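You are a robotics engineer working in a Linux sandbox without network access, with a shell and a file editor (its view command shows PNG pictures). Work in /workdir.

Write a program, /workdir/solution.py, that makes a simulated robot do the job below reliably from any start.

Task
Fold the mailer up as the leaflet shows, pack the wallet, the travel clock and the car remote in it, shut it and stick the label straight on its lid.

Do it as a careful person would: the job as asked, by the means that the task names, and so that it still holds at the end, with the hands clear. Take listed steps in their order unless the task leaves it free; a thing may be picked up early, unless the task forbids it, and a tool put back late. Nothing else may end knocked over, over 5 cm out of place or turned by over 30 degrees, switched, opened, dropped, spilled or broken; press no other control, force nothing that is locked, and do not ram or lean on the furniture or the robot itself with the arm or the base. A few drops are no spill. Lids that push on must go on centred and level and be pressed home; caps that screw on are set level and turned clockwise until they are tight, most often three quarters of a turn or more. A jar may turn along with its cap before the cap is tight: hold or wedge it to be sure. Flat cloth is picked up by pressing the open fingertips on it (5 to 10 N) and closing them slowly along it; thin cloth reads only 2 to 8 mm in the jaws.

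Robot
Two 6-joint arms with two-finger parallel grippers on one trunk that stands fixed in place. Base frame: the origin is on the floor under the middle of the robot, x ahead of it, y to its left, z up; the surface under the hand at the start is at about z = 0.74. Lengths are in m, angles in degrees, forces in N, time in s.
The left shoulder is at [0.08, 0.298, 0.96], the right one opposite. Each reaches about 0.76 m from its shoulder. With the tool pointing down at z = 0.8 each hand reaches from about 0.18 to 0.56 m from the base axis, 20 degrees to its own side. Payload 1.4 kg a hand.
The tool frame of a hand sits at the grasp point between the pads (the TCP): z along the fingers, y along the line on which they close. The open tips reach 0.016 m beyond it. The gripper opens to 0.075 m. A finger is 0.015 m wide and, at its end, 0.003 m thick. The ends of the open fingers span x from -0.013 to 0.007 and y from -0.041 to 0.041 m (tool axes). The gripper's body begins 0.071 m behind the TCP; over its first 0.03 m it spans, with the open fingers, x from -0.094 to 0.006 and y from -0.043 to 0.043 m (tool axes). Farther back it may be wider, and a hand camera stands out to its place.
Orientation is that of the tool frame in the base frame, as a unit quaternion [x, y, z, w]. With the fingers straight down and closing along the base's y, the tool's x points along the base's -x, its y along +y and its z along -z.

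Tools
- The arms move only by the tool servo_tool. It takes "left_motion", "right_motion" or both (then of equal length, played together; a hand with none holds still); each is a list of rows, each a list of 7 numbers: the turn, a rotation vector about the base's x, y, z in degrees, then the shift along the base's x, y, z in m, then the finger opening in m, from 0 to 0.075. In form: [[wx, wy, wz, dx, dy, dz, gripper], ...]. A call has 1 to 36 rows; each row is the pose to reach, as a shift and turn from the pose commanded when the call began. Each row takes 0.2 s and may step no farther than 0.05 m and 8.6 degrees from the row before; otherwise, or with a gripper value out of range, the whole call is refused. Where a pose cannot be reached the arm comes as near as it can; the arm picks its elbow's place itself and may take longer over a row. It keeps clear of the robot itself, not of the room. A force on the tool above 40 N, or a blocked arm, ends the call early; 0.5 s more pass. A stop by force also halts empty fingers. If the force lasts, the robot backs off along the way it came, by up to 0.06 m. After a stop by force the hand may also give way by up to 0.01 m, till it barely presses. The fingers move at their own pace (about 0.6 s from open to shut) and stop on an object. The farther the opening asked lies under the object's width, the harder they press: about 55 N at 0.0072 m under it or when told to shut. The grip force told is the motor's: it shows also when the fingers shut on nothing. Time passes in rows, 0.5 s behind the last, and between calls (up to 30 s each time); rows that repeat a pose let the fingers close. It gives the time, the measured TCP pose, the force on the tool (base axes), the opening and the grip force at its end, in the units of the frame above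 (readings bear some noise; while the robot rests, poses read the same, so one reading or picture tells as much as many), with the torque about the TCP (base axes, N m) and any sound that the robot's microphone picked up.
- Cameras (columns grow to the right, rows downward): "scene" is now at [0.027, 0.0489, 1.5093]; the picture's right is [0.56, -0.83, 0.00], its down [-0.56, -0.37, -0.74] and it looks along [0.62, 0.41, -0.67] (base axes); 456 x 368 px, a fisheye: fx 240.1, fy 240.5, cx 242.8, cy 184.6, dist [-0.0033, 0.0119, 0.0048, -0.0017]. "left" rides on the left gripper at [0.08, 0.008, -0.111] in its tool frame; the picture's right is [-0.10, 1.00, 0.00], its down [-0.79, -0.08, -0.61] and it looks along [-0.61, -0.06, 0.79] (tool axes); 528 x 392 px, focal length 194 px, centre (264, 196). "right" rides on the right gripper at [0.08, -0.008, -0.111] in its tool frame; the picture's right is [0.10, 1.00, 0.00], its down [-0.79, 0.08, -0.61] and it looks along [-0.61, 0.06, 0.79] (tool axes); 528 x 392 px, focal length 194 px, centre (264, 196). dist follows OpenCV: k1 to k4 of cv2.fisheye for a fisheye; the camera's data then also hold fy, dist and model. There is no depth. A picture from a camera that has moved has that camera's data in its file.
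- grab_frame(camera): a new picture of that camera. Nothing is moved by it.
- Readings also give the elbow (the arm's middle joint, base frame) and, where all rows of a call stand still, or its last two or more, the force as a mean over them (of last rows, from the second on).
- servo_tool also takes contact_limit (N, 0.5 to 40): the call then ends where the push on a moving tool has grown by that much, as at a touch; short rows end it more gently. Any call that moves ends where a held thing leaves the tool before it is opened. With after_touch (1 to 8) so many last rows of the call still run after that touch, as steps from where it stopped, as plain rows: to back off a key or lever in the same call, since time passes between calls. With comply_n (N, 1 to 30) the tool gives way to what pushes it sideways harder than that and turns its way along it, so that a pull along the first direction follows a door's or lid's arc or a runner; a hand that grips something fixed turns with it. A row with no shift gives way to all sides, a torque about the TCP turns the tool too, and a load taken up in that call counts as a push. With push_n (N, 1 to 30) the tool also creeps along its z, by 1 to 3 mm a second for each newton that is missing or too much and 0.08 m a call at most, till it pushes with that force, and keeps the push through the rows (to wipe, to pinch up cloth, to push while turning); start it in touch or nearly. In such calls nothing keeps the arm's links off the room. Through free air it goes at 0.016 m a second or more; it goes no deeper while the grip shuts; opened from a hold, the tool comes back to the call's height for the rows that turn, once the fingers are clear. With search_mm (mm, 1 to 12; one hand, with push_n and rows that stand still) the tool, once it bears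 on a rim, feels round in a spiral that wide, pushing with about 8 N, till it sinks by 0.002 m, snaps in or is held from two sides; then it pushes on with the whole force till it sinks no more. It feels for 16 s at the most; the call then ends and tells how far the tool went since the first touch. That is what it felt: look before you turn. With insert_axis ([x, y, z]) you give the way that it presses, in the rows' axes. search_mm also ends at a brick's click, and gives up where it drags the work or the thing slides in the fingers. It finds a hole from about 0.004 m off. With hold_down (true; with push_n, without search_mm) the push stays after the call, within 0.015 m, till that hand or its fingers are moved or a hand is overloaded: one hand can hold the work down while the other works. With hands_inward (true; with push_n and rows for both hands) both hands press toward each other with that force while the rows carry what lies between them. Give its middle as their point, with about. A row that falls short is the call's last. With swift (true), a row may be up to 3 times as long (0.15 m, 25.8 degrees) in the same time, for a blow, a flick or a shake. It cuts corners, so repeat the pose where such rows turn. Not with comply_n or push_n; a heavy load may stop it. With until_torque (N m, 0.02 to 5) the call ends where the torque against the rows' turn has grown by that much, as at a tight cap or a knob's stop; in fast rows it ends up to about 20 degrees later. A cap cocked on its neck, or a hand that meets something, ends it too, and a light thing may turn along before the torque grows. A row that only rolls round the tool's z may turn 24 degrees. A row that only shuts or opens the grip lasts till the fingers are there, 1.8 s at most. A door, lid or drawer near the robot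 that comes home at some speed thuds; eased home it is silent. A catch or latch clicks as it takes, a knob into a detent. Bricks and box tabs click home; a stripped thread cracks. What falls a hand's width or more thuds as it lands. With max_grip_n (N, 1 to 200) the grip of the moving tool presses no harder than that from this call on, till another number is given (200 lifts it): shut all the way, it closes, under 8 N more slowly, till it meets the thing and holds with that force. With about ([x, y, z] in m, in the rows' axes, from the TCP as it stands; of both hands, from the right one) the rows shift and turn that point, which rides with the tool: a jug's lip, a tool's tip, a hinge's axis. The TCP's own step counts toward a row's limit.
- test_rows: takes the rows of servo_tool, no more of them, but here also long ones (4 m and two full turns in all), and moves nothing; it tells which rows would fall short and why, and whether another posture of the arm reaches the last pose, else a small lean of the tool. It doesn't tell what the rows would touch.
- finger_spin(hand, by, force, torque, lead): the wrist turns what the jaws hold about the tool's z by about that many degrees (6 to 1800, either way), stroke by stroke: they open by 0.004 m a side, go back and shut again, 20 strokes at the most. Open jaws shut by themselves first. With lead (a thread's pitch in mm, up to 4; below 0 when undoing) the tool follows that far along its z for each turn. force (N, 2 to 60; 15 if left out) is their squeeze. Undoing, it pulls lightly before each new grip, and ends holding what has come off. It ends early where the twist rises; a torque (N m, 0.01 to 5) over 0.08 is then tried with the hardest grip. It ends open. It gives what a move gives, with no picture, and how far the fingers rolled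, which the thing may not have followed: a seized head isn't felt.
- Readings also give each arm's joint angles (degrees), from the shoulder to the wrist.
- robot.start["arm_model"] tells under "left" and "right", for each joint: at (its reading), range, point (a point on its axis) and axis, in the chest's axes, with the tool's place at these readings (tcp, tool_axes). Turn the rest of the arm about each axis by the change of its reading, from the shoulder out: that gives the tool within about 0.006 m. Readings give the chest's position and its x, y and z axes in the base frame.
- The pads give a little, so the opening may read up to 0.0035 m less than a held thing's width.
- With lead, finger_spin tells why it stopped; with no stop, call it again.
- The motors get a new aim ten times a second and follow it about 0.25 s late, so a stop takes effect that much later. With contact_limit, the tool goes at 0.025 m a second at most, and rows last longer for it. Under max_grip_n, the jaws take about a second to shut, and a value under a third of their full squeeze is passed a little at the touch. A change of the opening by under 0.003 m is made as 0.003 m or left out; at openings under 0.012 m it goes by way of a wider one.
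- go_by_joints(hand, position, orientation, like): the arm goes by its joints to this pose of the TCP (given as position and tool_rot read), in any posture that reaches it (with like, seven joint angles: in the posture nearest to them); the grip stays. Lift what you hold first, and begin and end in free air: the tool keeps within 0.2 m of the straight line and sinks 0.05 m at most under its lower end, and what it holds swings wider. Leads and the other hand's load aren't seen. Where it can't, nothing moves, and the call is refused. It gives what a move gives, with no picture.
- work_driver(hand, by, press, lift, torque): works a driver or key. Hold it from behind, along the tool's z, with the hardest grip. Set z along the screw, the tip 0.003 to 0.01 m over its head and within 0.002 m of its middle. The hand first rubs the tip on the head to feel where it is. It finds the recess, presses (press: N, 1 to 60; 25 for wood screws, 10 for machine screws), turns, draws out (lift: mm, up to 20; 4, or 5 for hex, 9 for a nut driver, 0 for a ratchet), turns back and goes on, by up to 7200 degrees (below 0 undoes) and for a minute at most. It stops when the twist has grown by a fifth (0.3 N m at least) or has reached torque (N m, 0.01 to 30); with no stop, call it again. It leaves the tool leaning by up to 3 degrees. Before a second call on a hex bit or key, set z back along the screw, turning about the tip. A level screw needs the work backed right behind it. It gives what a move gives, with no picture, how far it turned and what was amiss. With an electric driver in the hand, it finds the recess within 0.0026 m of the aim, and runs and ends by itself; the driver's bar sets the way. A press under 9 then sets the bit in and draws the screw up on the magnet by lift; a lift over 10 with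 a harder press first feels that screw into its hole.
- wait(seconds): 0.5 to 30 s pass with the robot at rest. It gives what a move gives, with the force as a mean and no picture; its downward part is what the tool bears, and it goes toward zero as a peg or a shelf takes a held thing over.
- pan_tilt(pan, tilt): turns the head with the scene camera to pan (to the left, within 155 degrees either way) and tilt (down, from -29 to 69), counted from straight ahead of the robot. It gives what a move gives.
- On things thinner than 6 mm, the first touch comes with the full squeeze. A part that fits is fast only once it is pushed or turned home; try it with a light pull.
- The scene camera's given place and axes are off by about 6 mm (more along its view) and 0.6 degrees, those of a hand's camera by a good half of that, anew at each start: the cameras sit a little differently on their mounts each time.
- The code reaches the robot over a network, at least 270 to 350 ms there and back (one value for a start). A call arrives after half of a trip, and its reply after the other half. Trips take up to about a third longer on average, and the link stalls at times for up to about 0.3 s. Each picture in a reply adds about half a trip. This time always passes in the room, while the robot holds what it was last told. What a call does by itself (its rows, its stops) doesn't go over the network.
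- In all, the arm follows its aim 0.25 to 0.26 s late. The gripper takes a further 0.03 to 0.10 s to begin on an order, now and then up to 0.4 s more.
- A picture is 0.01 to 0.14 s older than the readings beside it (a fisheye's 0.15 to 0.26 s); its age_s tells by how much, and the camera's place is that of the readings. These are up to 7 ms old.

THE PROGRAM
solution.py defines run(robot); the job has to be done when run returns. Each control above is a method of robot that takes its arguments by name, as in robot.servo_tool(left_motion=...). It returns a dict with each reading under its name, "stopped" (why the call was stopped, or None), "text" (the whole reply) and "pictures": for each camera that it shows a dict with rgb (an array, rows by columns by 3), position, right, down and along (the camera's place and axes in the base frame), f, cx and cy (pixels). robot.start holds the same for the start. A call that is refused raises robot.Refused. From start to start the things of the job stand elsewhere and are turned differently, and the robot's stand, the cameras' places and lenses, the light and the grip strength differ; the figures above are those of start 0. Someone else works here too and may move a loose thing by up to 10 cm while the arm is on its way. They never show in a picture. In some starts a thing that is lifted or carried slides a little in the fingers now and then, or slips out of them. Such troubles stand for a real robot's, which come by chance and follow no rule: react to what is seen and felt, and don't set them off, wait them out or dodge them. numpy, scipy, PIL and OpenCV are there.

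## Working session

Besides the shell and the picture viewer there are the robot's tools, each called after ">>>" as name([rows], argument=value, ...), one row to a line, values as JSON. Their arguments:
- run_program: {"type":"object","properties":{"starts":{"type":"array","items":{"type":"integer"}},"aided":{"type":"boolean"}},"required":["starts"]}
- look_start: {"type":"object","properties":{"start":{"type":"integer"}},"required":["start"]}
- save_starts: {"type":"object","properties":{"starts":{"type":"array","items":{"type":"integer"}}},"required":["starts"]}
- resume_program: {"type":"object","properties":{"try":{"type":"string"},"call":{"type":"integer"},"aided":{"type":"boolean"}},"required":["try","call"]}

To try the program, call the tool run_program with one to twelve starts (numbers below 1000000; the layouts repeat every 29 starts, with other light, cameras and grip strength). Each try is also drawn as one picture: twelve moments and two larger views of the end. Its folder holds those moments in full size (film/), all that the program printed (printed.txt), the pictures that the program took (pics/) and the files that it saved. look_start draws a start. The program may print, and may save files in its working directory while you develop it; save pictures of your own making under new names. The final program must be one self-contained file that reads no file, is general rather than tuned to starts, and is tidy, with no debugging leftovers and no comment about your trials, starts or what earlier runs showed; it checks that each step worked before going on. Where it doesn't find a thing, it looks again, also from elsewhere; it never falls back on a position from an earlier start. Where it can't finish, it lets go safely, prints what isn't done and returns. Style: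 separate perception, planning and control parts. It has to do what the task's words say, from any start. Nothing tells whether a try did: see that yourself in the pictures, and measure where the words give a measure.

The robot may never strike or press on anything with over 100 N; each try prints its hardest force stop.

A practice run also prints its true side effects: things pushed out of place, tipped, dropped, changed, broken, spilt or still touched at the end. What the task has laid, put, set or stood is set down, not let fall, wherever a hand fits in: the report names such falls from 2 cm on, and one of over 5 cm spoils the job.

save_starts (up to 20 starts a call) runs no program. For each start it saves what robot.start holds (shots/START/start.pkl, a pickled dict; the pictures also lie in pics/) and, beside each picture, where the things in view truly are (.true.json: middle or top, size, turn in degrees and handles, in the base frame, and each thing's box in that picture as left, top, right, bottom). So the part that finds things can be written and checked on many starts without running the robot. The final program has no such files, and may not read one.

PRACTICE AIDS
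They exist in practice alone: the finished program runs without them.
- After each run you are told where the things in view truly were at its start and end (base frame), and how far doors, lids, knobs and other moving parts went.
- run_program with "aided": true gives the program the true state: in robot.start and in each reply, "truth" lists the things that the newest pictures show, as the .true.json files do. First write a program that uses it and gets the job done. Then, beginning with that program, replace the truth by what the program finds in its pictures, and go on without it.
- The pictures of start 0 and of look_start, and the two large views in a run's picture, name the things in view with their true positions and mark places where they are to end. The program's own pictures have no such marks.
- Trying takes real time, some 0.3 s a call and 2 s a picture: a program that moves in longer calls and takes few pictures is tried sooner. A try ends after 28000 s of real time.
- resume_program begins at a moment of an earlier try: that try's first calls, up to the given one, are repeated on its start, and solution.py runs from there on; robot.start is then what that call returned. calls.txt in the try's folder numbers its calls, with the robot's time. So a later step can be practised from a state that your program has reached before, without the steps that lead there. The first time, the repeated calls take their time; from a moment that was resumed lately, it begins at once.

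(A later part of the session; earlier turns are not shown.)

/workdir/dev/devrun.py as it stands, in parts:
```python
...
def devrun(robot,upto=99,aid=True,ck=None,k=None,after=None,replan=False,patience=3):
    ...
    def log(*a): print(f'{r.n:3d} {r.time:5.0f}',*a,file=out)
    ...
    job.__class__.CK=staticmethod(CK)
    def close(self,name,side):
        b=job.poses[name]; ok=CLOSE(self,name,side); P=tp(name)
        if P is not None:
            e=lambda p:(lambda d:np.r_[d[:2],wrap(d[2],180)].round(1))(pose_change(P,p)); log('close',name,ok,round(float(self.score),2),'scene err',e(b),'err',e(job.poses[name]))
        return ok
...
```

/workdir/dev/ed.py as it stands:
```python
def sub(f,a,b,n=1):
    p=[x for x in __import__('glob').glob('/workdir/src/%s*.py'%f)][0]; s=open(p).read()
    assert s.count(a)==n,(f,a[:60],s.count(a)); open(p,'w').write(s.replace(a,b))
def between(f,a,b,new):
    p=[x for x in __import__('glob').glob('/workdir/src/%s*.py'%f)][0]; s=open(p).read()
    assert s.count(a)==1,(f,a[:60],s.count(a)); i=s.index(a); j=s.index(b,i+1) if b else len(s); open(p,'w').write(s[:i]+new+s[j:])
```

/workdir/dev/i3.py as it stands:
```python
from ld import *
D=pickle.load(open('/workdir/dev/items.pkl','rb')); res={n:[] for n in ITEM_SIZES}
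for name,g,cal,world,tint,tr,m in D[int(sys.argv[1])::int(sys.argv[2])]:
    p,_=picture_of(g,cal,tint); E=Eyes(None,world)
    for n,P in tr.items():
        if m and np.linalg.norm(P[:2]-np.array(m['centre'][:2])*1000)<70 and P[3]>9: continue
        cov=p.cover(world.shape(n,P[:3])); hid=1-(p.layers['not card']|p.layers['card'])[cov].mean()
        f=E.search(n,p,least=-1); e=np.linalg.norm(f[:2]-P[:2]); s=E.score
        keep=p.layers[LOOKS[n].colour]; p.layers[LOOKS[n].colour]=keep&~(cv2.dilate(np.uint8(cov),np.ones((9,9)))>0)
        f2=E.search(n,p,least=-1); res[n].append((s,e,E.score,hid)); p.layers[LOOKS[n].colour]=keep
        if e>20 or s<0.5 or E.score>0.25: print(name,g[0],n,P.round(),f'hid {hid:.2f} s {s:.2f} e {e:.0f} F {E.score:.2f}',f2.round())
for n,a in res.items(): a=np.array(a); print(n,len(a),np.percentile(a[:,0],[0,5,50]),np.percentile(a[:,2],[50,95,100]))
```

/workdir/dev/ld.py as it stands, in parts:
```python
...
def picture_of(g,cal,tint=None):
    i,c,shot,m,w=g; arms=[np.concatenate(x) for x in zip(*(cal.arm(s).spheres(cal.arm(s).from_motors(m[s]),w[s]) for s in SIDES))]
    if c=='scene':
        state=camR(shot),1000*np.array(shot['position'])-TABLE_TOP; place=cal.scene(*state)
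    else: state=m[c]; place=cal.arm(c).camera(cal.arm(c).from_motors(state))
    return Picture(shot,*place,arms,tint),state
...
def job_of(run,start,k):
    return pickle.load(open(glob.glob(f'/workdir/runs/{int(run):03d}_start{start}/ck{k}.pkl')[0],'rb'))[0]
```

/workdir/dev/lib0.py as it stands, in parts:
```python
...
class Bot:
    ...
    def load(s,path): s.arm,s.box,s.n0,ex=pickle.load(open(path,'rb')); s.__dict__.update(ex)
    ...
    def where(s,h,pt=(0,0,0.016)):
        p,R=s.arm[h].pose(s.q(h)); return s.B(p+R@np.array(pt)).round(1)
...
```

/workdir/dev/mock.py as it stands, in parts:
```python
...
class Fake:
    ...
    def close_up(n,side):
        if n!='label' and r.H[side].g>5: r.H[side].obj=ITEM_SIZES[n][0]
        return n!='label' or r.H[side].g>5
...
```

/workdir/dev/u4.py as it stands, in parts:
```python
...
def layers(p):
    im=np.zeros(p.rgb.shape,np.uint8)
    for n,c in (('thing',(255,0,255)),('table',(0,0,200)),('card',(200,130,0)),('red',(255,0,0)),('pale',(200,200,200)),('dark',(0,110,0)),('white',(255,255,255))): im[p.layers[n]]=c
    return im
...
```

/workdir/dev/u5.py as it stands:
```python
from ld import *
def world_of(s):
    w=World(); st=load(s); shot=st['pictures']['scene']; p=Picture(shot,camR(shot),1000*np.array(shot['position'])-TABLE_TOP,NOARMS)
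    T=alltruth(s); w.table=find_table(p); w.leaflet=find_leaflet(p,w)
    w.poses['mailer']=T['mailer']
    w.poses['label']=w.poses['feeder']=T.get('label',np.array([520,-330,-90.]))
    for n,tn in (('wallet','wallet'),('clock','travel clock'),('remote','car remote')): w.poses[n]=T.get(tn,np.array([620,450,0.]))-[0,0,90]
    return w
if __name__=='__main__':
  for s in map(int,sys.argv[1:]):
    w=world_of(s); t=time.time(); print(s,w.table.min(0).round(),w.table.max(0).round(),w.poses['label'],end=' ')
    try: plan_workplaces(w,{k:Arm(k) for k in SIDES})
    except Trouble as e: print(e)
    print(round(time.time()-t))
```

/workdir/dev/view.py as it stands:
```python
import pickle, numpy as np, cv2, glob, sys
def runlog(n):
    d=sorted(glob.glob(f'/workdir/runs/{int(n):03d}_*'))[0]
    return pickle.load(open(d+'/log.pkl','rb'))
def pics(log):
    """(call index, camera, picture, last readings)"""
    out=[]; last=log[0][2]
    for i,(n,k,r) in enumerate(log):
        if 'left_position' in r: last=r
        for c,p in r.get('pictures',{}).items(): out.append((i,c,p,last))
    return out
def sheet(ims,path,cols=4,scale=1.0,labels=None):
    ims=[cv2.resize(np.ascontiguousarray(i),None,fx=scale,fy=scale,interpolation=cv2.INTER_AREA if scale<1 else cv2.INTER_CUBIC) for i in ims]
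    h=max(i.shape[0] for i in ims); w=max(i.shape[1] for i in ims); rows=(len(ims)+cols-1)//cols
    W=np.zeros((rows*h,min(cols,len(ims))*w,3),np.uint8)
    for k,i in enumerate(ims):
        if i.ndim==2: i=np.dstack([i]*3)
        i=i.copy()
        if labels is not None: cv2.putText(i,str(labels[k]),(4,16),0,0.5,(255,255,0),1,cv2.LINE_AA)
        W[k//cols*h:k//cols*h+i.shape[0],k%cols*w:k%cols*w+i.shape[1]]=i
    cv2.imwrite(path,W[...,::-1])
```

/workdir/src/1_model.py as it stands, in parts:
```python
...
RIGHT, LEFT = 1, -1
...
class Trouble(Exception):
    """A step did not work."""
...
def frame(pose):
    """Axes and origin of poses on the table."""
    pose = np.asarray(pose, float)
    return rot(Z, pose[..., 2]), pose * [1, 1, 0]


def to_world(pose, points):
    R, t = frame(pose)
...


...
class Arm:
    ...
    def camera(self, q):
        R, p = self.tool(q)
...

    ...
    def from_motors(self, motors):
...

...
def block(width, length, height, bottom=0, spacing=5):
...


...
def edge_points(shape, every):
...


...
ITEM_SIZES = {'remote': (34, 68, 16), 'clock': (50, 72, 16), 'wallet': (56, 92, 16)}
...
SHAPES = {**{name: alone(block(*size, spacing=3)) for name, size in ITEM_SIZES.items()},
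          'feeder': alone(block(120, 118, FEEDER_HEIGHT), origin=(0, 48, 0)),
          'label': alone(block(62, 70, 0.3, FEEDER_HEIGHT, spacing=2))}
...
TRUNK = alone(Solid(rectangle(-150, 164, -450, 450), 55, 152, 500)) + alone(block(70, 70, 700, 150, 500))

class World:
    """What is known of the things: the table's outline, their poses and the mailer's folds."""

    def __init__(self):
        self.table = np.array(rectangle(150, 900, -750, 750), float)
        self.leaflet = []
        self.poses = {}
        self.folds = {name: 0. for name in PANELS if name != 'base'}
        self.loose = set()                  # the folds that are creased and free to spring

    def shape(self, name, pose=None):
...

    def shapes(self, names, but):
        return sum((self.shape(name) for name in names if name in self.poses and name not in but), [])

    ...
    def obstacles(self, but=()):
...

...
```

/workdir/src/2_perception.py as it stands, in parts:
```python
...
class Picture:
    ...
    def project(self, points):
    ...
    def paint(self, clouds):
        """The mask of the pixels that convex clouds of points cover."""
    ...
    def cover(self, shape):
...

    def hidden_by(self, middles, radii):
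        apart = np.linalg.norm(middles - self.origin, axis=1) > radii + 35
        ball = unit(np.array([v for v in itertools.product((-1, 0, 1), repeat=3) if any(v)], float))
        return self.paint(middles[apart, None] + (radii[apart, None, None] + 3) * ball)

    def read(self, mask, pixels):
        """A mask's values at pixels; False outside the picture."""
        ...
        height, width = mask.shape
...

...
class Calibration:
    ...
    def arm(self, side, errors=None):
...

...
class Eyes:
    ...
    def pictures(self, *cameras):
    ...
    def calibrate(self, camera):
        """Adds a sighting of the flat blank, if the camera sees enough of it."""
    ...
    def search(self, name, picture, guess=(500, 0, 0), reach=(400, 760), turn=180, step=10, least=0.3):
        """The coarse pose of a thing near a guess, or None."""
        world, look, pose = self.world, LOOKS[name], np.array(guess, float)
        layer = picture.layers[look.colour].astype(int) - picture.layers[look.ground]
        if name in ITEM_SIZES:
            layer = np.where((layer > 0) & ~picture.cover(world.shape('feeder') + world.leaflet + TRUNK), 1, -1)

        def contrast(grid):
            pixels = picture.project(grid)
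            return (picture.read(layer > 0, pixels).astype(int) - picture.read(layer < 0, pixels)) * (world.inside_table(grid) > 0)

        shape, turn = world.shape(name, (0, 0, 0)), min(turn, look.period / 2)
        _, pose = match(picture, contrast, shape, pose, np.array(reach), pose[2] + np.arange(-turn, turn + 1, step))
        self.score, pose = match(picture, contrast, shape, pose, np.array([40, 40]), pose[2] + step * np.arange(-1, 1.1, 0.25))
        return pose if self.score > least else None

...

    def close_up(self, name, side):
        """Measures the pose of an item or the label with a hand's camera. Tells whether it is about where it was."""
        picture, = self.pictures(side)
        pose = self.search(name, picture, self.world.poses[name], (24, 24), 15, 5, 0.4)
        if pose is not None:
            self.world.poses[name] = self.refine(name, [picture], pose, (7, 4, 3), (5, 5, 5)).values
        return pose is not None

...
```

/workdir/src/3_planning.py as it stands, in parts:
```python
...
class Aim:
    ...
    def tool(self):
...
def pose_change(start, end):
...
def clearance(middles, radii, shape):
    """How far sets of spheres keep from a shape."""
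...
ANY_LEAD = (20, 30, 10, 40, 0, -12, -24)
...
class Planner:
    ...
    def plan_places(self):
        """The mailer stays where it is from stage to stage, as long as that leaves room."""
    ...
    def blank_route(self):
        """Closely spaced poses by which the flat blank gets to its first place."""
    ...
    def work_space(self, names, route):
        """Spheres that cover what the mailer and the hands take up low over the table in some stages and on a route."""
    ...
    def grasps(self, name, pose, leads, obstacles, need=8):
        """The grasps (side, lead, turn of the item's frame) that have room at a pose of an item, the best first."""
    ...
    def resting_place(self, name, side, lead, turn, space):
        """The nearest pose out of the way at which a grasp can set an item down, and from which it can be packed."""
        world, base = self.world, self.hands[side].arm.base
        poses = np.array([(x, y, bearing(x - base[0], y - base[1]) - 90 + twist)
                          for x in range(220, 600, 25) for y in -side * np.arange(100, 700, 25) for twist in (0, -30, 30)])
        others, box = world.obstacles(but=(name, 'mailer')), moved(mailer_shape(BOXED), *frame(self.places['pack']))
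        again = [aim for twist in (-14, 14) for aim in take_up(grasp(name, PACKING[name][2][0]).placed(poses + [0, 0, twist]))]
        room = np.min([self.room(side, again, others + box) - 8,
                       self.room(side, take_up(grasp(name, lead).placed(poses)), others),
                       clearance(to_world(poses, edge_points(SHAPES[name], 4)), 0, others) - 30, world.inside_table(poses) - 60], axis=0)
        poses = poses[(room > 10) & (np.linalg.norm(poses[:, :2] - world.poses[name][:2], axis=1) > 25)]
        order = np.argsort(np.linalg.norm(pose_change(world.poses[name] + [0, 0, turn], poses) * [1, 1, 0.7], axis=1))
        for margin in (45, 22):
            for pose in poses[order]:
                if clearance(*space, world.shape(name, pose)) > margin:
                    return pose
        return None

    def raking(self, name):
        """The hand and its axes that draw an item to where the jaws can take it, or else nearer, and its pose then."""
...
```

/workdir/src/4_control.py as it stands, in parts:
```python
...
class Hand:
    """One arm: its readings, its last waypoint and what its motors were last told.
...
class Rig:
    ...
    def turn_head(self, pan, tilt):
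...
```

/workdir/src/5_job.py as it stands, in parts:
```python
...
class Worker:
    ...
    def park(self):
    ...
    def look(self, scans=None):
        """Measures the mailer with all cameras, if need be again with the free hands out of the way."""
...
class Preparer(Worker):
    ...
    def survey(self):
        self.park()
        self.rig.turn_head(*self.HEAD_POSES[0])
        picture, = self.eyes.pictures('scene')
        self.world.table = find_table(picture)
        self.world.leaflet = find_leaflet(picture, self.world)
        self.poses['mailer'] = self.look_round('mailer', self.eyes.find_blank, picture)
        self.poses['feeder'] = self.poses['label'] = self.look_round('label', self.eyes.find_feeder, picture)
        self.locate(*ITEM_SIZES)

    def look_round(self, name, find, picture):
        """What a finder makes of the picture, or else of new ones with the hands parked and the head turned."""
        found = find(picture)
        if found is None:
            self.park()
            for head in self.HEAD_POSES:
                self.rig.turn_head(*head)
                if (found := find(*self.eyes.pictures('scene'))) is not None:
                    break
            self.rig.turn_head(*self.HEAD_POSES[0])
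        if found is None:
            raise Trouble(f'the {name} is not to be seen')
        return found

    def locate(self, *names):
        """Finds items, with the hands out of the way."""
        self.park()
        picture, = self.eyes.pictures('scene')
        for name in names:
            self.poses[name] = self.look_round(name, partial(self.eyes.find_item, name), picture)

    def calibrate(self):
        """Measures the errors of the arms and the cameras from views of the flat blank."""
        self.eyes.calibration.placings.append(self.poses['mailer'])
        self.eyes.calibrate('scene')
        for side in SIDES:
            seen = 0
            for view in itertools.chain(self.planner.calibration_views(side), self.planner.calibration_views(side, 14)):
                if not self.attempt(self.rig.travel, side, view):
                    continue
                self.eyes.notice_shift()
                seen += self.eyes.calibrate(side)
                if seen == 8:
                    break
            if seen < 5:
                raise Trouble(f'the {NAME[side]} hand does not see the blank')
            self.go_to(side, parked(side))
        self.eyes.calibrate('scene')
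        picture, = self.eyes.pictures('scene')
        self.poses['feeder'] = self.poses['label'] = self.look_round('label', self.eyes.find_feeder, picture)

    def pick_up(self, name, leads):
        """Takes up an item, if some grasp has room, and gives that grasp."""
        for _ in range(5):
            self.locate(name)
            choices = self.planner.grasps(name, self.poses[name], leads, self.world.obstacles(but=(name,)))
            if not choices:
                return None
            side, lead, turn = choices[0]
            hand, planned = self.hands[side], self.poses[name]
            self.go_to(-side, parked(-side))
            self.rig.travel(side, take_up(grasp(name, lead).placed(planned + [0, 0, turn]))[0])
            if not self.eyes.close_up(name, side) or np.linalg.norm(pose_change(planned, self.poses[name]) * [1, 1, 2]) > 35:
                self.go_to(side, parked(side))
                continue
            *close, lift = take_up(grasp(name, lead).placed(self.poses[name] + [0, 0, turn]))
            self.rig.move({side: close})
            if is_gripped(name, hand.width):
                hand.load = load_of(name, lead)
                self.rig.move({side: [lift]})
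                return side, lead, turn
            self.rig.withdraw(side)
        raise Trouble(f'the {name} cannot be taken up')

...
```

```bash
cd /workdir/dev; cat > i4.py <<'E'
from ld import *
D=pickle.load(open('/workdir/dev/items.pkl','rb'))
want=[('118_start14',7,(219,-744)),('117_start3',7,(203,673)),('118_start1',7,(207,-736)),('117_start10',7,(433,-558)),('117_start10',201,(628,-186)),('117_start27',7,(663,-64)),('115_start24',83,(478,-292)),('118_start7',7,(379,-253))]
ims=[]
for nm,c,P in want:
    name,g,cal,world,tint,tr,m=next(d for d in D if d[0]==nm and d[1][0]==c)
    p,_=picture_of(g,cal,tint); u=p.project(np.r_[P[:2],8][None])[0].astype(int)
    rgb=np.clip(p.rgb*1.5,0,255).astype(np.uint8); lay=np.zeros_like(rgb); lay[p.layers['dark']]=(255,0,0); lay[p.layers['ground']]=(0,0,255); lay[p.layers['pale']]=(255,255,255); lay[p.layers['card']]=(120,90,0)
    pad=lambda a:cv2.resize(np.pad(a,((30,30),(30,30),(0,0)))[u[1]:u[1]+60,u[0]:u[0]+60],None,fx=4,fy=4,interpolation=cv2.INTER_NEAREST)
    ims.append(np.vstack([pad(rgb),pad(lay)]))
cv2.imwrite('/workdir/v/a.png',np.vstack([np.hstack(ims[:4]),np.hstack(ims[4:])])[...,::-1])
E
python i4.py
```

```text
(no output)
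```

View /workdir/v/a.png

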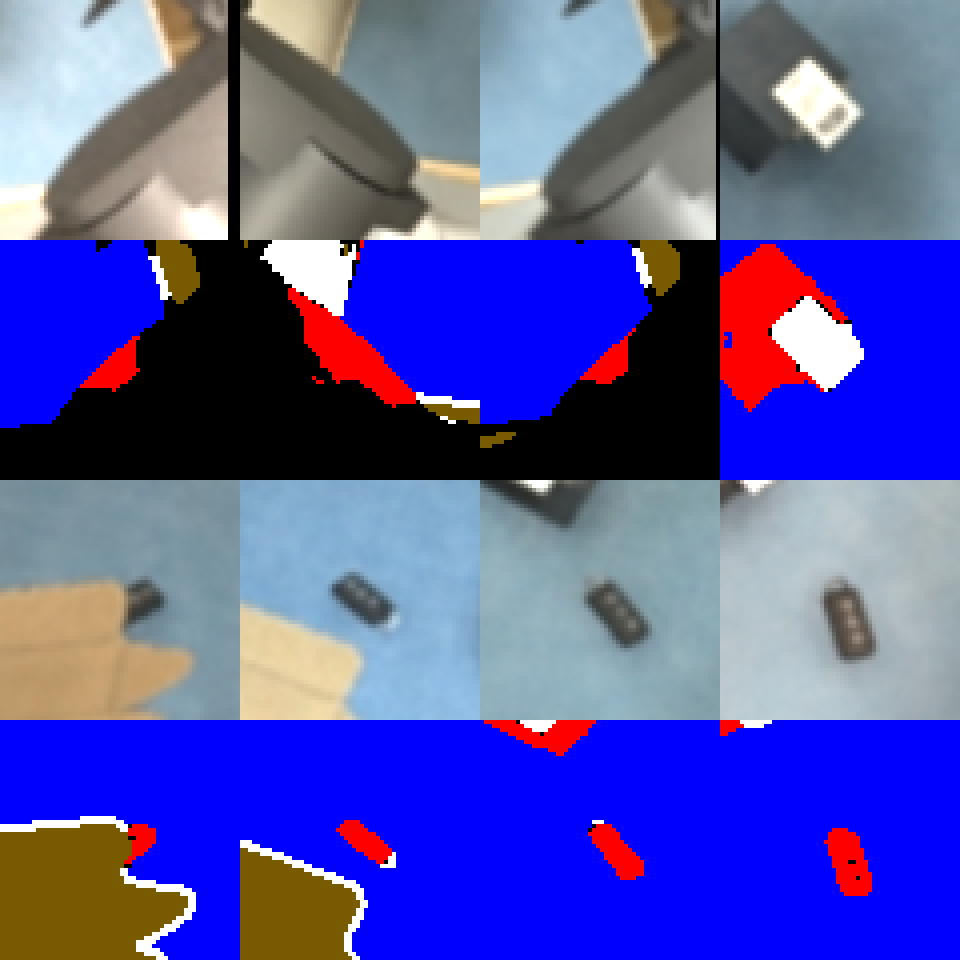

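```bash
cd /workdir; cat dev/ed.py; cp -r src src_118; python - <<'E'
exec(open('/workdir/dev/ed.py').read())
sub(2,"""        return self.paint(middles[apart, None] + (radii[apart, None, None] + 3) * ball)
""","""        margins = np.where(radii > 40, 28, 3)       # the elbow's housing stands out from the upper arm
        return self.paint(middles[apart, None] + (radii + margins)[apart, None, None] * ball)
""")
sub(2,"""        layer = picture.layers[look.colour].astype(int) - picture.layers[look.ground]
        if name in ITEM_SIZES:
            layer = np.where((layer > 0) & ~picture.cover(world.shape('feeder') + world.leaflet + TRUNK), 1, -1)
""","""        if name in ITEM_SIZES:
            others = picture.cover(world.shapes(('feeder', 'label')) + world.leaflet + TRUNK_SLICES)
            layer = np.where(picture.layers[look.colour] & ~others, 1, -1)
        else:
            layer = picture.layers[look.colour].astype(int) - picture.layers[look.ground]
""")
sub(1,"def shapes(self, names, but):","def shapes(self, names, but=()):")
sub(1,"""

class World:""","""TRUNK_SLICES = [(block(314, 100, 97, 55, 500), np.eye(3), np.array([7., y, 0])) for y in range(-400, 401, 100)]


class World:""")
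E
cd dev; sed -i "s/p,_=picture_of(g,cal,tint); E=Eyes(None,world)/world.poses['label']=world.poses['feeder']; p,_=picture_of(g,cal,tint); E=Eyes(None,world)/; s/s<0.5 or/s<0.44 or/; s/e>20/e>25/" i3.py; (python i3.py 0 2 > /tmp/a0.txt & python i3.py 1 2 > /tmp/a1.txt; wait); cat /tmp/a0.txt /tmp/a1.txt | sort | cut -c1-150 | grep -v "clock.*F 0.2"
```

```text
def sub(f,a,b,n=1):
    p=[x for x in __import__('glob').glob('/workdir/src/%s*.py'%f)][0]; s=open(p).read()
    assert s.count(a)==n,(f,a[:60],s.count(a)); open(p,'w').write(s.replace(a,b))
def between(f,a,b,new):
    p=[x for x in __import__('glob').glob('/workdir/src/%s*.py'%f)][0]; s=open(p).read()
    assert s.count(a)==1,(f,a[:60],s.count(a)); i=s.index(a); j=s.index(b,i+1) if b else len(s); open(p,'w').write(s[:i]+new+s[j:])
115_start18 7 remote [ 237. -195.   25.    8.] hid 0.00 s 0.61 e 2 F 0.26 [358. 582.  25.]
117_start10 201 remote [ 628. -186.   34.    8.] hid 0.00 s 0.28 e 23 F 0.16 [247. 740. -90.]
117_start10 207 remote [ 628. -186.   34.    8.] hid 0.00 s 0.19 e 952 F 0.19 [409. 740. -90.]
clock 91 [0.85 0.86 0.9 ] [0.22 0.25 0.28]
clock 94 [0.78 0.86 0.9 ] [0.23 0.26 0.28]
remote 78 [0.19 0.46 0.55] [0.17 0.24 0.26]
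remote 79 [0.28 0.47 0.55] [0.17 0.23 0.24]
wallet 103 [0.59 0.62 0.67] [0.16 0.17 0.17]
wallet 104 [0.59 0.62 0.67] [0.16 0.17 0.17]
```

```bash
cd /workdir; python - <<'E'
exec(open('/workdir/dev/ed.py').read())
sub(3,"""                if clearance(*space, world.shape(name, pose)) > margin:
                    return pose
        return None
""","""                if clearance(*space, world.shape(name, pose)) > margin:
                    return pose
        handy = poses[order][clearance(to_world(poses[order], outline), 0, world.shape('mailer')) > 20]
        return handy[0] if len(handy) else None
""")
sub(3,'''        """The nearest pose out of the way at which a grasp can set an item down, and from which it can be packed."""
        world, base = self.world, self.hands[side].arm.base
''','''        """The nearest pose, out of the way if it can be, at which a grasp can set an item down and it can be taken to be packed."""
        world, base, outline = self.world, self.hands[side].arm.base, edge_points(SHAPES[name], 4)
''')
sub(3,"clearance(to_world(poses, edge_points(SHAPES[name], 4)), 0, others) - 30","clearance(to_world(poses, outline), 0, others) - 30")
E
cd dev; cat > i5.py <<'E'
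from ld import *
job=job_of(118,15,2); P=job.planner; P.plan_places(); route=P.blank_route(); space=P.work_space(list(P.stages),route); n='wallet'
print(job.poses)
for g in P.grasps(n,job.poses[n],ANY_LEAD,job.world.obstacles(but=(n,))):
    t=time.time(); r=P.resting_place(n,*g,space); print(g,r,None if r is None else clearance(*space,job.world.shape(n,r)),time.time()-t)
E
python i5.py
```

```text
{'mailer': array([343.41,   6.53, -92.84]), 'feeder': array([ 507.43, -267.04,  -85.25]), 'label': array([ 507.43, -267.04,  -85.25]), 'remote': array([220.94, 750.38, -27.51]), 'clock': array([315.02, 448.2 , -33.87]), 'wallet': array([240.31, 211.87, -11.  ])}
(-1, -24, 0) [345.   325.   -54.91] -0.47314610707840465 2.3169801235198975
(-1, -12, 0) [420.   425.   -40.78] 46.31687372899204 2.3277368545532227
(-1, 0, 0) [420.   425.   -40.78] 46.31687372899204 2.328106164932251
(-1, 10, 0) [420.   425.   -40.78] 46.31687372899204 2.338240623474121
```

```bash
cd /workdir; python - <<'E'
exec(open('/workdir/dev/ed.py').read())
between(5,"    def look_round(self, name, find, picture):","    def calibrate(self):",'''    def look_round(self, name, find, picture):
        """Finds a thing in the picture, or else in new ones with the head turned. One that has got hidden is not lost."""
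        found = find(picture)
        if found is None:
            self.park()
            for head in self.HEAD_POSES:
                self.rig.turn_head(*head)
                if (found := find(*self.eyes.pictures('scene'))) is not None:
                    break
            self.rig.turn_head(*self.HEAD_POSES[0])
        if found is not None:
            self.poses[name] = found
        elif name not in self.poses:
            raise Trouble(f'the {name} is not to be seen')

    def locate(self, *names):
        """Finds items, with the hands out of the way."""
        self.park()
        picture, = self.eyes.pictures('scene')
        for name in names:
            self.look_round(name, partial(self.eyes.find_item, name), picture)

    def locate_feeder(self, picture):
        self.look_round('label', self.eyes.find_feeder, picture)
        self.poses['feeder'] = self.poses['label']

''')
sub(5,"""        self.poses['mailer'] = self.look_round('mailer', self.eyes.find_blank, picture)
        self.poses['feeder'] = self.poses['label'] = self.look_round('label', self.eyes.find_feeder, picture)
""","""        self.look_round('mailer', self.eyes.find_blank, picture)
        self.locate_feeder(picture)
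""")
sub(5,"""        picture, = self.eyes.pictures('scene')
        self.poses['feeder'] = self.poses['label'] = self.look_round('label', self.eyes.find_feeder, picture)
""","""        self.locate_feeder(*self.eyes.pictures('scene'))
""")
sub(5,"""            if not self.eyes.close_up(name, side) or np.linalg.norm(pose_change(planned, self.poses[name]) * [1, 1, 2]) > 35:
""","""            seen = self.eyes.close_up(name, side) or self.eyes.close_up(name, side, 130, 90)
            if not seen or np.linalg.norm(pose_change(planned, self.poses[name]) * [1, 1, 2]) > 35:
""")
sub(2,'''    def close_up(self, name, side):
        """Measures the pose of an item or the label with a hand's camera. Tells whether it is about where it was."""
        picture, = self.pictures(side)
        pose = self.search(name, picture, self.world.poses[name], (24, 24), 15, 5, 0.4)
''','''    def close_up(self, name, side, reach=24, turn=15):
        """Measures the pose of an item or the label with a hand's camera. Tells whether it is near where it was."""
        picture, = self.pictures(side)
        pose = self.search(name, picture, self.world.poses[name], (reach, reach), turn, 5, 0.4)
''')
E
sed -i "s/def close(self,name,side):/def close(self,name,side,*a):/; s/ok=CLOSE(self,name,side)/ok=CLOSE(self,name,side,*a)/" dev/devrun.py; cat dev/mock.py | head -90; grep -n "right side" -A28 runs/118_start7/dev.txt | cut -c1-220 | head -70
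```

```text
from ld import *
from u5 import world_of
import traceback,os
def surveyed(s):
    w=world_of(s); f=f'/workdir/dev/worlds/{s}.pkl'
    if os.path.exists(f):
        w.table,lf=pickle.load(open(f,'rb')); w.leaflet=[(Solid(o,0,270,50),R,t) for o,R,t in lf]
    else: w.leaflet=[]
    return w
class Fake:
    class Refused(Exception): pass
    def __init__(s,st):
        s.start={k:v for k,v in st.items() if k!='pictures'}; s.H={k:Hand(k) for k in SIDES}; s.t=0; s.job=None; s.n=0; s.worst={}
        for h in s.H.values(): h.read(st); h.g=75; h.obj=0
    def reply(s):
        r={'stopped':None}
        for k,h in s.H.items():
            R,p=h.pose; q=h.nominal.solve(R,p); r[h.name+'_tool_rot']=Rotation.from_matrix(R).as_quat(); r[h.name+'_position']=(p+TABLE_TOP)/1000
            r[h.name+'_joint angles']=np.insert(q*[k,1,1,1,k,k]+[0,0,0,0,90,0],2,0); r[h.name+'_width']=max(h.g,h.obj)/1000
        s.n+=1; return r
    def note(s,key,v):
        key=(s.stage,key); s.worst[key]=min(s.worst.get(key,1e9),v)
    def servo_tool(s,**k):
        n=len(next(iter(k.values()))); s.t+=0.2*n+0.9; B={}
        for side,h in s.H.items():
            m=np.array(k.get(h.name+'_motion',[[0]*6+[h.g/1000]]*n)); R=rotation(m[:,:3])@h.pose[0]; p=h.pose[1]+1000*m[:,3:6]
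            q=h.nominal.solve(R,p); a=s.job.hands[side].arm; s.note('slack',h.nominal.slack(q).min()); qq=a.from_motors(q)
            B[side]=[a.spheres(x,1000*g) for x,g in zip(qq,m[:,6])]; h.pose=R[-1],p[-1]; h.g=1000*m[-1,6]
            if h.name+'_motion' in k and 'label' in s.job.poses:
                M=np.array([b[0] for b in B[side]]); [s.note(f'F{i}{h.name[0]}',clearance(M,B[side][0][1],[o]).min()) for i,o in enumerate(s.job.world.furniture())]
        s.note('arms',min((cdist(a[0],b[0])-a[1][:,None]-b[1]).min() for a,b in zip(B[1],B[-1])))
        return s.reply()
    def go_by_joints(s,**k): s.t+=1; return s.reply()
    def pan_tilt(s,**k): s.t+=1; return s.reply()
    def wait(s,**k): s.t+=1; return s.reply()
NOISE=float(os.environ.get('NOISE',0))
EXPECT={'inner':47,'ear':85,'wing':84,'outer':35,'lid':90}
def dry(start,upto=99):
    r=Fake(load(start)); r.stage='init'; job=r.job=Job(r); w=surveyed(start); job.world.table=w.table; job.world.leaflet=w.leaflet; job.poses.update(w.poses); E=job.eyes; ev=[]
    job.survey=job.park; E.calibrate=lambda c:True; E.notice_shift=lambda:0; E.pictures=lambda *c:[None]*len(c); E.find_feeder=lambda p:job.poses['label']; rng=np.random.default_rng(start); E.find_item=lambda n,p:job.poses[n]+rng.uniform(-1,1,3)*[4,4,10]*NOISE
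    def close_up(n,side):
        if n!='label' and r.H[side].g>5: r.H[side].obj=ITEM_SIZES[n][0]
        return n!='label' or r.H[side].g>5
    E.close_up=close_up; E.sees_in_box=lambda n:bool(np.linalg.norm(r.last_drop-job.poses['mailer'][:2])<60); E.find_stuck_label=lambda g:g; r.last_drop=np.zeros(2)
    carry=job.carry
    def c2(n,side,aims): carry(n,side,aims); r.H[side].obj=0; r.last_drop=aims[2].point[:2]; ev.append(f'{n[:3]}>{aims[1].point[:2].round()}')
    job.carry=c2
    for fn in ('raking','drag_stroke'):
        def mk(f,fn):
            def g(*a): ev.append(fn[:4]); return f(*a)
            return g
        setattr(job.planner,fn,mk(getattr(job.planner,fn),fn))
    def track(p,scans,least):
        r.t+=1.5
        for n in scans: job.folds[n]=EXPECT.get(n.split()[-1]) or (35 if job.folds[n]<20 else 82)
        if job.folds['lid']<0: job.folds['lid']=-2
        return True
    E.track_mailer=track
    go=job.go_on
    def g2(pl,**o):
        go(pl,**o)
        if o: job.rig.clicks+=1
    job.go_on=g2; T=[]
    for title,f in job.steps()[:upto]:
        r.stage=title; t0=time.process_time()
        try: f()
        except Exception as e:
            print(start,'FAIL',title,repr(e)); 
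            if not isinstance(e,Trouble): traceback.print_exc()
            break
        T.append(f'{r.t:.0f}/{time.process_time()-t0:.0f}')
    print(start,*T,'calls',r.n,*ev); print('   ',job.planner.pinch,{k:tuple(map(int,v)) for k,v in job.planner.places.items() if (v!=USUAL_PLACE).any()},{f'{a[:14]}:{b}':round(float(v)) for (a,b),v in r.worst.items() if v<{'slack':1,'arms':6}.get(b,4)})
    return job
if __name__=='__main__':
    for s in map(int,sys.argv[1:]): dry(s)
26:187   522 == 6 build the right side
27-195   545 look [] [370. 176. -82.] moved [ 1. -1. -0.] true li=54 ri=52 | est fr=84 li=7 ba=80 | err [-0.8  1.   0.3]  sh 0.89 0.1s 
28-204   571 look [] [367. 134. -81.] moved [ 2. -1.  1.] true fr=90 ba=79 li=6 ri=52 | est li=54 | err [-1.1  0.2  0. ]  sh 0.80 0.1s 
29-209   580 look [] [367. 133. -81.] moved [ 1. -1. -0.] true li=54 ri=52 | est fr=84 li=7 ba=77 | err [-0.1  1.2 -0.4]  sh 0.87 0.1s 
30-214   590 look [] [366. 132. -81.] moved [-1. -2.  0.] true ba=90 li=8 ri=52 | est fr=85 li=54 | err [-0.6  0.3  0.1]  sh 0.78 0.1s 
31-220   610    trim [-9.2] > [1.9] F 2.8>0.0 fr=85 ba=89 li=10 rbe=157 > fr=85 ba=89 li=10 rbe=141
32-226   622 look ['right back ear'] [366. 132. -81.] moved [ 1. -0. -0.] true ba=89 li=10 rbe=84 ri=52 | est fr=85 li=53 | err [ 0.2 -0.8  0.1]  sh 0.81 0.1s 
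33-231   630 look [] [365. 131. -81.] moved [-1. -0. -0.] true li=53 rbe=84 ri=52 | est fr=85 li=7 ba=80 | err [ 0.6  1.9 -0.1]  sh 0.88 0.1s 
34-237   642 look [] [366. 130. -81.] moved [ 0. -3.  0.] true fr=90 ba=80 li=6 ri=52 | est rbe=84 li=53 | err [ 0.2 -0.7  0.1]  sh 0.84 0.1s 
35-242   661    trim [-8.5] > [-1.8] F 2.7>0.4 fr=90 ba=80 rfe=156 rbe=84 ri=52 > fr=90 ba=80 rfe=145 rbe=84 ri=52
36-248   672 look ['right front ear'] [366. 130. -81.] moved [-0.  1. -0.] true fr=90 ba=80 li=6 rfe=85 ri=52 | est rbe=86 li=53 | err [ 0.6 -0.5  0.1]  sh 0.82 0.2s 
37-255   693 look ['right outer'] [367. 130. -81.] moved [ 0.  1. -0.] true fr=90 ba=79 li=6 rfe=85 ri=51 | est rbe=86 li=53 ro=28 | err [-0.2 -1.1  0.2]  sh 0.82 0.1s 
38-267   758    STOP stopped in row 30 (right hand): the arm was blocked; the commanded pose is now the measured one
39-267   758    INTERRUPTED stopped in row 30 (right hand): the arm was blocked; the commanded pose is now the measured one
40-267   758 > back_off
41-276   774 look ['right outer', 'right inner'] [365. 132. -82.] moved [-2.  3. -1.] true li=53 ro=43 rbe=84 rt=40 ri=72 | est rfe=84 li=6 ba=78 fr=85 | err [-0.3  0.   0.2]  sh 0.87 0.2s 
42-282   786 look [] [366. 131. -82.] moved [ 1. -1. -0.] true fr=90 ba=78 rfe=85 rt=40 ri=72 | est rbe=87 li=6 li=53 ro=43 | err [-0.7  0.5  0.4]  sh 0.83 0.1s 
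43-291   837    STOP stopped in row 28 (right hand): the arm was blocked; the commanded pose is now the measured one
44-291   837    INTERRUPTED stopped in row 28 (right hand): the arm was blocked; the commanded pose is now the measured one
45-291   837 > back_off
46-300   853 look ['right outer', 'right inner'] [363. 132. -83.] moved [-2.  1. -1.] true li=53 ro=52 rbe=84 rt=41 ri=72 | est rfe=84 li=6 ba=77 fr=85 | err [ 0.   0.6 -0.3] ri=6 sh 0.89 0.2s 
47-309   877 look [] [366. 133. -82.] moved [ 1. -2. -0.] true fr=90 ba=77 rfe=86 rt=41 ri=72 | est rbe=88 li=5 li=53 ro=50 | err [-1.7  0.1  0.5]  sh 0.80 0.1s 
48-318   928    STOP stopped in row 28 (right hand): the arm was blocked; the commanded pose is now the measured one
49-318   928    INTERRUPTED stopped in row 28 (right hand): the arm was blocked; the commanded pose is now the measured one
50-318   928 > back_off
51-327   945 look ['right outer', 'right inner'] [364. 135. -83.] moved [-0.  2. -2.] true li=53 ro=52 rbe=84 rt=41 ri=72 | est rfe=83 li=6 ba=76 fr=84 | err [ 0.4  1.5 -0.2] ri=4 sh 0.92 0.2s 
52:327   945    INTERRUPTED the right side does not latch
53-327   945 > back_off
54-330   945 look [] [364. 135. -83.] moved [-0. -1.  0.] true li=53 ro=52 rbe=84 rt=41 ri=72 | est rfe=83 li=6 ba=76 fr=84 | err [ 0.4  1.4 -0.2]  sh 0.91 0.1s 
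55-338   968 look [] [364. 135. -83.] moved [-0. -1.  0.] true li=53 ro=52 rbe=84 rt=41 ri=72 | est rfe=83 li=5 ba=77 fr=84 | err [ 0.2  1.2 -0.2] ri=9 sh 0.90 0.1s 
56-347   992 look [] [364. 135. -82.] moved [-1. -0. -0.] true fr=90 ba=76 rfe=86 rt=41 ri=72 | est rbe=86 li=4 li=52 ro=51 | err [-1.  -0.7  0.7] ri=8 sh 0.81 0.1s 
57-352  1002 look [] [364. 135. -82.] moved [ 1.  1. -1.] true li=53 ro=50 rbe=84 rt=41 ri=72 | est rfe=82 li=5 ba=75 fr=85 | err [-0.2  1.3  0.5] ri=6 sh 0.90 0.1s 
58-358  1014 look [] [364. 135. -82.] moved [ 0. -1. -0.] true fr=90 ba=75 rfe=86 rt=41 ri=72 | est rbe=85 li=5 li=53 ro=51 | err [-1.2 -0.5  0.8] ri=4 sh 0.82 0.1s 
59-367  1064    STOP stopped in row 29 (right hand): the arm was blocked; the commanded pose is now the measured one
60-367  1064    INTERRUPTED stopped in row 29 (right hand): the arm was blocked; the commanded pose is now the measured one
61-367  1064 > back_off
62-376  1081 look ['right outer', 'right inner'] [362. 137. -83.] moved [-1.  3. -2.] true li=53 ro=52 rbe=83 rt=42 ri=73 | est rfe=82 li=6 ba=73 fr=85 | err [-0.3  1.1  0.3]  sh 0.91 0.2s 
63-385  1105 look [] [365. 134. -82.] moved [ 0. -1. -0.] true fr=90 ba=74 li=5 rfe=86 rt=42 ri=73 | est rbe=85 li=53 ro=51 | err [-0.7  0.2  0.9] rfe=-4 sh 0.81 0.1s 
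64-394  1155    STOP stopped in row 28 (right hand): the arm was blocked; the commanded pose is now the measured one
65-394  1155    INTERRUPTED stopped in row 28 (right hand): the arm was blocked; the commanded pose is now the measured one
66-394  1155 > back_off
67-403  1171 look ['right outer', 'right inner'] [363. 137. -83.] moved [-1.  3. -2.] true li=53 ro=52 rbe=83 rt=43 ri=72 | est rfe=82 li=7 ba=72 fr=84 | err [0.7 1.3 0.2] ri=4 sh 0.89 0.2s 
68-412  1195 look [] [365. 135. -82.] moved [ 0. -0. -0.] true fr=90 ba=73 li=5 rfe=86 rt=43 ri=72 | est rbe=83 li=52 ro=51 | err [-0.5 -0.3  0.8] rfe=-4 sh 0.81 0.1s 
69-421  1246    STOP stopped in row 29 (right hand): the arm was blocked; the commanded pose is now the measured one
70-421  1246    INTERRUPTED stopped in row 29 (right hand): the arm was blocked; the commanded pose is now the measured one
71:421  1246 FAIL build the right side: RuntimeError('too many interruptions') Traceback (most recent call last):
72-  File "solution.py", line 2401, in attempt
73-    try: step(*a); return True
74-         ~~~~^^^^
75-  File "solution.py", line 2221, in roll
76-    self.go_on({side: aims}, max_grip_n=squeeze)
77-    ~~~~~~~~~~^^^^^^^^^^^^^^^^^^^^^^^^^^^^^^^^^^
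78-  File "solution.py", line 1855, in go_on
79-    self.rig.follow(*plans.popitem(), **options)
80-    ~~~~~~~~~~~~~~~^^^^^^^^^^^^^^^^^^^^^^^^^^^^^
81-  File "solution.py", line 1792, in follow
82-    self.move({side: aims[start:]}, **options)
83-    ~~~~~~~~~^^^^^^^^^^^^^^^^^^^^^^^^^^^^^^^^^
84-  File "solution.py", line 1781, in move
85-    self.play(rows, **options)
86-    ~~~~~~~~~^^^^^^^^^^^^^^^^^
87-  File "solution.py", line 1732, in play
88-    done = self.send({side: track[:count] for side, track in tracks.items()}, options)
89-  File "solution.py", line 1756, in send
90-    raise Trouble(stop)
91-sol.Trouble: stopped in row 29 (right hand): the arm was blocked; the commanded pose is now the measured one
92-
93-During handling of the above exception, another exception occurred:
94-
95-Traceback (most recent call last):
```

```bash
cd /workdir/dev; cat k2.py; cat > p1.py <<'E'
from ld import *
import os
out=[]
for d in sorted(sum((glob.glob(f'/workdir/runs/{a}_start*') for a in sys.argv[1:]),[])):
    L=W.read(d+'/log.bin'); ks=sorted(glob.glob(d+'/ck*.pkl'),key=os.path.getmtime)
    job=pickle.load(open(ks[-1],'rb'))[0] if ks else None
    pose=None; cur=None; prev=None
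    for i,n,k,r in L:
        if n=='mark':
            if r['pose'] is not None: pose=r['got'][0]; folds=r['folds']
            continue
        if n=='servo_tool' and k.get('max_grip_n',200)<100:
            s='right' if 'right_motion' in k else 'left'; side=RIGHT if s=='right' else LEFT
            if cur is None: cur=[os.path.basename(d),s[0],pose.round(),[]]; out.append(cur)
            h=Hand(side); h.read(r); R,p=job.hands[side].arm.tool(job.hands[side].arm.from_motors(h.motors))
            F=np.array(r[s+'_contact_force'])@frame(pose)[0]*[side,1,1]
            cur[3].append(f"[{k['max_grip_n']} w{h.width:.0f} F{F[0]:.0f},{F[1]:.0f},{F[2]:.0f}{' CLICK' if 'click' in str(r.get('heard','')) else ''}{' STOP' if r['stopped'] else ''}]")
        elif n=='grab_frame': cur=None
for o in out: print(*o[:3],*o[3])
E
python p1.py 115 117 118 | cut -c1-260
```

```text
from ld import *
for run,start in ((118,7),(118,17),(118,19),(118,12),(117,20),(118,1),(115,0)):
    log=logof(run,start); H={s:Hand(s) for s in SIDES}; sent={}
    for i,n,k,r in log:
        if n=='mark' or 'left_position' not in r: continue
        prev={s:getattr(h,'pose',None) for s,h in H.items()}
        for h in H.values(): h.read(r)
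        if n=='servo_tool' and k.get('max_grip_n',200)<100:
            s=RIGHT if 'right_motion' in k else LEFT; m=np.array(k[NAME[s]+'_motion'])
            print(start,i,NAME[s],len(m),'last row',m[-1,:3].round(),(1000*m[-1,3:]).round(),'at',H[s].pose[1].round(),'F',r[NAME[s]+'_contact_force'],'w',H[s].width,r.get('heard',''),(r['stopped'] or '')[:50])
115_start0 r [365. 111. -82.] [6 w9 F-0,-1,26] [6 w14 F-2,-2,26 CLICK]
115_start0 l [381.  36. -98.] [6 w9 F-2,-1,27 CLICK]
115_start11 r [375.  55. -82.] [6 w9 F0,-2,28] [6 w14 F-1,-2,26 CLICK]
115_start11 l [383. -20. -98.] [6 w8 F-1,-2,30] [6 w14 F-1,-4,30] [8 w13 F-0,-4,34] [8 w14 F2,-4,34] [11 w9 F1,-3,34 CLICK] [11 w9 F0,-3,34]
115_start18 r [381. 116. -82.] [6 w9 F-1,-3,30] [6 w14 F-0,-2,28 CLICK]
115_start18 l [384.  37. -99.] [6 w9 F-1,0,27] [6 w14 F-1,-1,26] [8 w9 F-3,-0,27] [8 w14 F-3,-1,25 CLICK]
115_start24 r [373.  33. -81.] [6 w8 F-1,-0,28] [6 w13 F-2,-1,28] [8 w9 F-2,-2,29] [8 w14 F-2,-2,29 CLICK]
115_start24 l [385.  -2. -99.] [6 w12 F1,-3,29] [6 w14 F0,-2,28] [8 w9 F0,-3,33] [8 w14 F1,-2,31 CLICK]
115_start6 r [379.  71. -82.] [6 w9 F-3,-1,27] [6 w14 F-1,-1,28] [8 w9 F-0,-2,29] [8 w14 F-1,-1,27 CLICK]
115_start6 l [383.  18. -98.] [6 w9 F-2,-2,27] [6 w14 F-2,-3,26] [8 w12 F1,-3,33] [8 w16 F1,-4,30] [11 w9 F-1,-2,31 CLICK] [11 w9 F-1,-2,31]
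115_start8 r [384.  33. 279.] [6 w9 F-2,1,25] [6 w14 F-2,0,25] [8 w12 F-1,-0,29] [8 w15 F-2,-0,28] [11 w9 F-2,-0,30] [11 w9 F-3,1,31] [11 w13 F-3,-0,29] [7 w9 F-3,1,31] [7 w9 F-3,1,31] [7 w14 F-4,0,28 CLICK]
115_start8 l [381. -21. 262.] [6 w9 F-2,-4,28] [6 w14 F-1,-1,27 CLICK]
117_start10 r [376. -10. -82.] [6 w9 F-1,-0,28] [6 w14 F-2,-0,27] [8 w9 F0,-2,31] [8 w14 F-1,-1,29 CLICK]
117_start10 l [379. -83. -98.] [6 w9 F-1,-1,28] [6 w13 F-1,-2,29] [8 w10 F-0,-1,32] [8 w13 F1,-4,32] [11 w9 F-1,-0,34] [11 w9 F-1,-1,33] [11 w14 F0,-1,33 CLICK]
117_start13 r [392.  14. -88.] [6 w10 F3,-2,32] [6 w14 F1,-3,31] [8 w9 F-0,-2,31] [8 w14 F0,-1,30 CLICK]
117_start13 l [396.  17. -89.] [6 w9 F-1,-2,28] [6 w13 F-2,-2,27] [8 w12 F-0,-3,30] [8 w14 F-2,-2,28] [11 w10 F0,-0,34] [11 w9 F-1,-0,30 CLICK]
117_start16 r [396.  16. -89.] [6 w9 F3,-4,31] [6 w14 F1,-5,30 CLICK]
117_start16 l [399.  16. -90.] [6 w9 F-1,-3,28] [6 w14 F-3,-2,28] [8 w9 F-0,-2,28 CLICK]
117_start20 r [392. -48. -90.] [6 w12 F1,-2,28] [6 w15 F-1,-2,28] [8 w9 F-0,-1,29] [8 w14 F-0,-1,27 CLICK]
117_start20 l [380.  -5. -99.] [6 w9 F-1,-3,28] [6 w14 F-2,-3,28] [8 w12 F-3,-0,30] [8 w13 F0,-3,29] [11 w9 F-1,-3,31 CLICK] [11 w9 F-2,-2,31]
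117_start22 r [409.  -6. -89.] [6 w9 F0,-4,31] [6 w14 F0,-3,31] [8 w12 F0,-4,35] [8 w14 F2,-5,35] [11 w9 F0,-0,36] [11 w9 F0,-2,36] [11 w14 F0,-1,35 CLICK]
117_start22 l [382.  15. -99.] [6 w11 F-0,-0,28] [6 w14 F-1,-2,26] [8 w9 F-3,-3,27 CLICK]
117_start27 r [378.  16. -81.] [6 w13 F-1,-2,28] [6 w14 F2,-2,29] [8 w11 F2,-4,33] [8 w14 F0,-3,31] [11 w9 F0,-1,32] [11 w9 F0,-2,33] [11 w14 F0,-3,34 CLICK]
117_start27 l [382.  -3. -99.] [6 w9 F-1,-3,30] [6 w14 F-1,-2,30 CLICK]
117_start3 r [381.  -8. -81.] [6 w11 F1,-2,31] [6 w14 F1,-2,30] [8 w9 F0,-1,33] [8 w14 F-1,-3,31 CLICK]
117_start3 l [381. -44. -99.] [6 w12 F2,-3,34] [6 w15 F0,-4,33] [8 w9 F1,-5,34 CLICK]
117_start5 r [392.  16. -89.] [6 w9 F1,-2,30] [6 w14 F-0,-2,28] [8 w9 F-1,-1,32 CLICK]
117_start5 l [393.  20. -89.] [6 w9 F-2,-1,28] [6 w14 F-4,-1,28] [8 w9 F-2,-1,30] [8 w13 F-3,-1,28] [11 w9 F-2,-1,30 CLICK] [11 w9 F-2,-2,30]
118_start1 r [382.  -9. -81.] [6 w9 F1,-3,28] [6 w14 F-1,-3,28] [8 w9 F0,-1,30] [8 w14 F-1,-1,29 CLICK]
118_start1 l [378. -24. -99.] [6 w9 F-0,-2,30 CLICK]
118_start12 r [382.  72. -80.] [6 w9 F-1,-2,28] [6 w14 F-1,-3,28 CLICK]
118_start12 l [379.  -7. -99.] [6 w9 F-1,-2,28] [6 w14 F-1,-2,27 CLICK]
118_start14 r [377.  11. -82.] [6 w14 F2,-3,28] [6 w14 F1,-4,28] [8 w13 F2,-2,33] [8 w14 F2,-4,33] [11 w10 F2,-3,35] [11 w10 F2,-4,36] [11 w14 F2,-2,33] [7 w9 F0,-2,34] [7 w9 F-0,-2,35] [7 w14 F-0,-2,32 CLICK]
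118_start14 l [380. -44. -99.] [6 w9 F-1,-3,28 CLICK]
118_start15 r [379.  73. -81.] [6 w9 F-2,-1,27] [6 w14 F-2,-2,27] [8 w11 F2,-3,31] [8 w14 F1,-3,32] [11 w9 F-1,-1,32] [11 w9 F-1,-1,33] [11 w14 F-1,-1,31 CLICK]
118_start15 l [385.  17. -99.] [6 w9 F0,-2,31] [6 w14 F-1,-3,28 CLICK]
118_start17 r [383.  93. -80.] [6 w9 F-3,-1,27] [6 w13 F-2,-3,27] [8 w9 F-1,-1,28] [8 w14 F-2,-0,27] [11 w9 F-3,-0,30 CLICK] [11 w9 F-3,-0,29]
118_start17 l [381. -42. -98.] [6 w9 F-0,-2,28] [6 w13 F-1,-1,27 CLICK]
118_start19 r [378.  72. -81.] [6 w9 F-1,-1,30] [6 w14 F-1,-2,29] [8 w9 F-2,-1,30] [8 w14 F-1,-2,29] [11 w9 F-0,-4,31 CLICK] [11 w9 F-0,-2,32]
118_start19 l [383.  -5. -99.] [6 w10 F2,-4,30] [6 w14 F0,-4,28] [8 w10 F1,-2,34] [8 w14 F-0,-3,34] [11 w9 F-0,-3,35 CLICK] [11 w9 F-0,-3,35]
118_start2 r [380.  -8. -81.] [6 w11 F0,-2,30] [6 w14 F1,-1,28] [8 w9 F-2,-2,31] [8 w14 F-1,-3,30 CLICK]
118_start2 l [388. -62. -99.] [6 w11 F1,-3,30] [6 w14 F2,-3,29] [8 w9 F1,-2,32] [8 w13 F-1,-2,32] [11 w9 F-1,-1,34] [11 w9 F-0,-1,35] [11 w14 F-1,-1,34 CLICK]
118_start4 r [380.  33. -81.] [6 w11 F3,-4,30] [6 w14 F1,-3,29] [8 w11 F3,-4,34] [8 w15 F2,-4,34] [11 w9 F1,0,34] [11 w9 F1,-1,34] [11 w14 F0,-1,32 CLICK]
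118_start4 l [382.  36. -98.] [6 w14 F1,-3,31] [6 w13 F3,-3,31] [8 w9 F-0,-1,30 CLICK]
118_start7 r [367. 129. -81.] [6 w9 F-1,-3,28] [6 w14 F-1,-3,27] [8 w12 F-4,-1,29] [8 w15 F-0,-3,28] [11 w9 F-1,-2,34] [11 w9 F-1,-1,33] [11 w14 F-2,-2,32] [7 w9 F1,-1,4 STOP]
118_start7 r [366. 131. -82.] [6 w13 F1,-3,29] [6 w14 F1,-2,28] [8 w8 F-0,-2,31] [8 w14 F-1,-1,31] [11 w11 F2,-2,6 STOP]
118_start7 r [365. 133. -82.] [6 w14 F2,-3,30] [6 w17 F1,-3,29] [8 w16 F-0,0,30] [8 w16 F0,-1,31] [11 w14 F2,-0,6 STOP]
118_start7 r [363. 134. -82.] [6 w17 F3,-4,29] [6 w16 F3,-3,28] [8 w14 F1,-1,30] [8 w14 F0,0,31] [11 w12 F1,-1,8 STOP]
118_start7 r [365. 134. -82.] [6 w17 F1,-1,28] [6 w17 F-1,-1,29] [8 w17 F2,-2,30] [8 w17 F1,-4,32] [11 w14 F1,-0,7 STOP]
118_start7 r [365. 135. -82.] [6 w18 F1,-2,29] [6 w18 F1,-2,28] [8 w18 F1,-1,32] [8 w18 F0,-2,31] [11 w16 F1,-1,7 STOP]
118_start9 r [391.  13. -89.] [6 w9 F1,-2,32] [6 w14 F-0,-2,29 CLICK]
118_start9 l [393.  15. -90.] [6 w8 F0,-1,30] [6 w14 F-1,-2,29] [8 w9 F-2,-2,29 CLICK]
```

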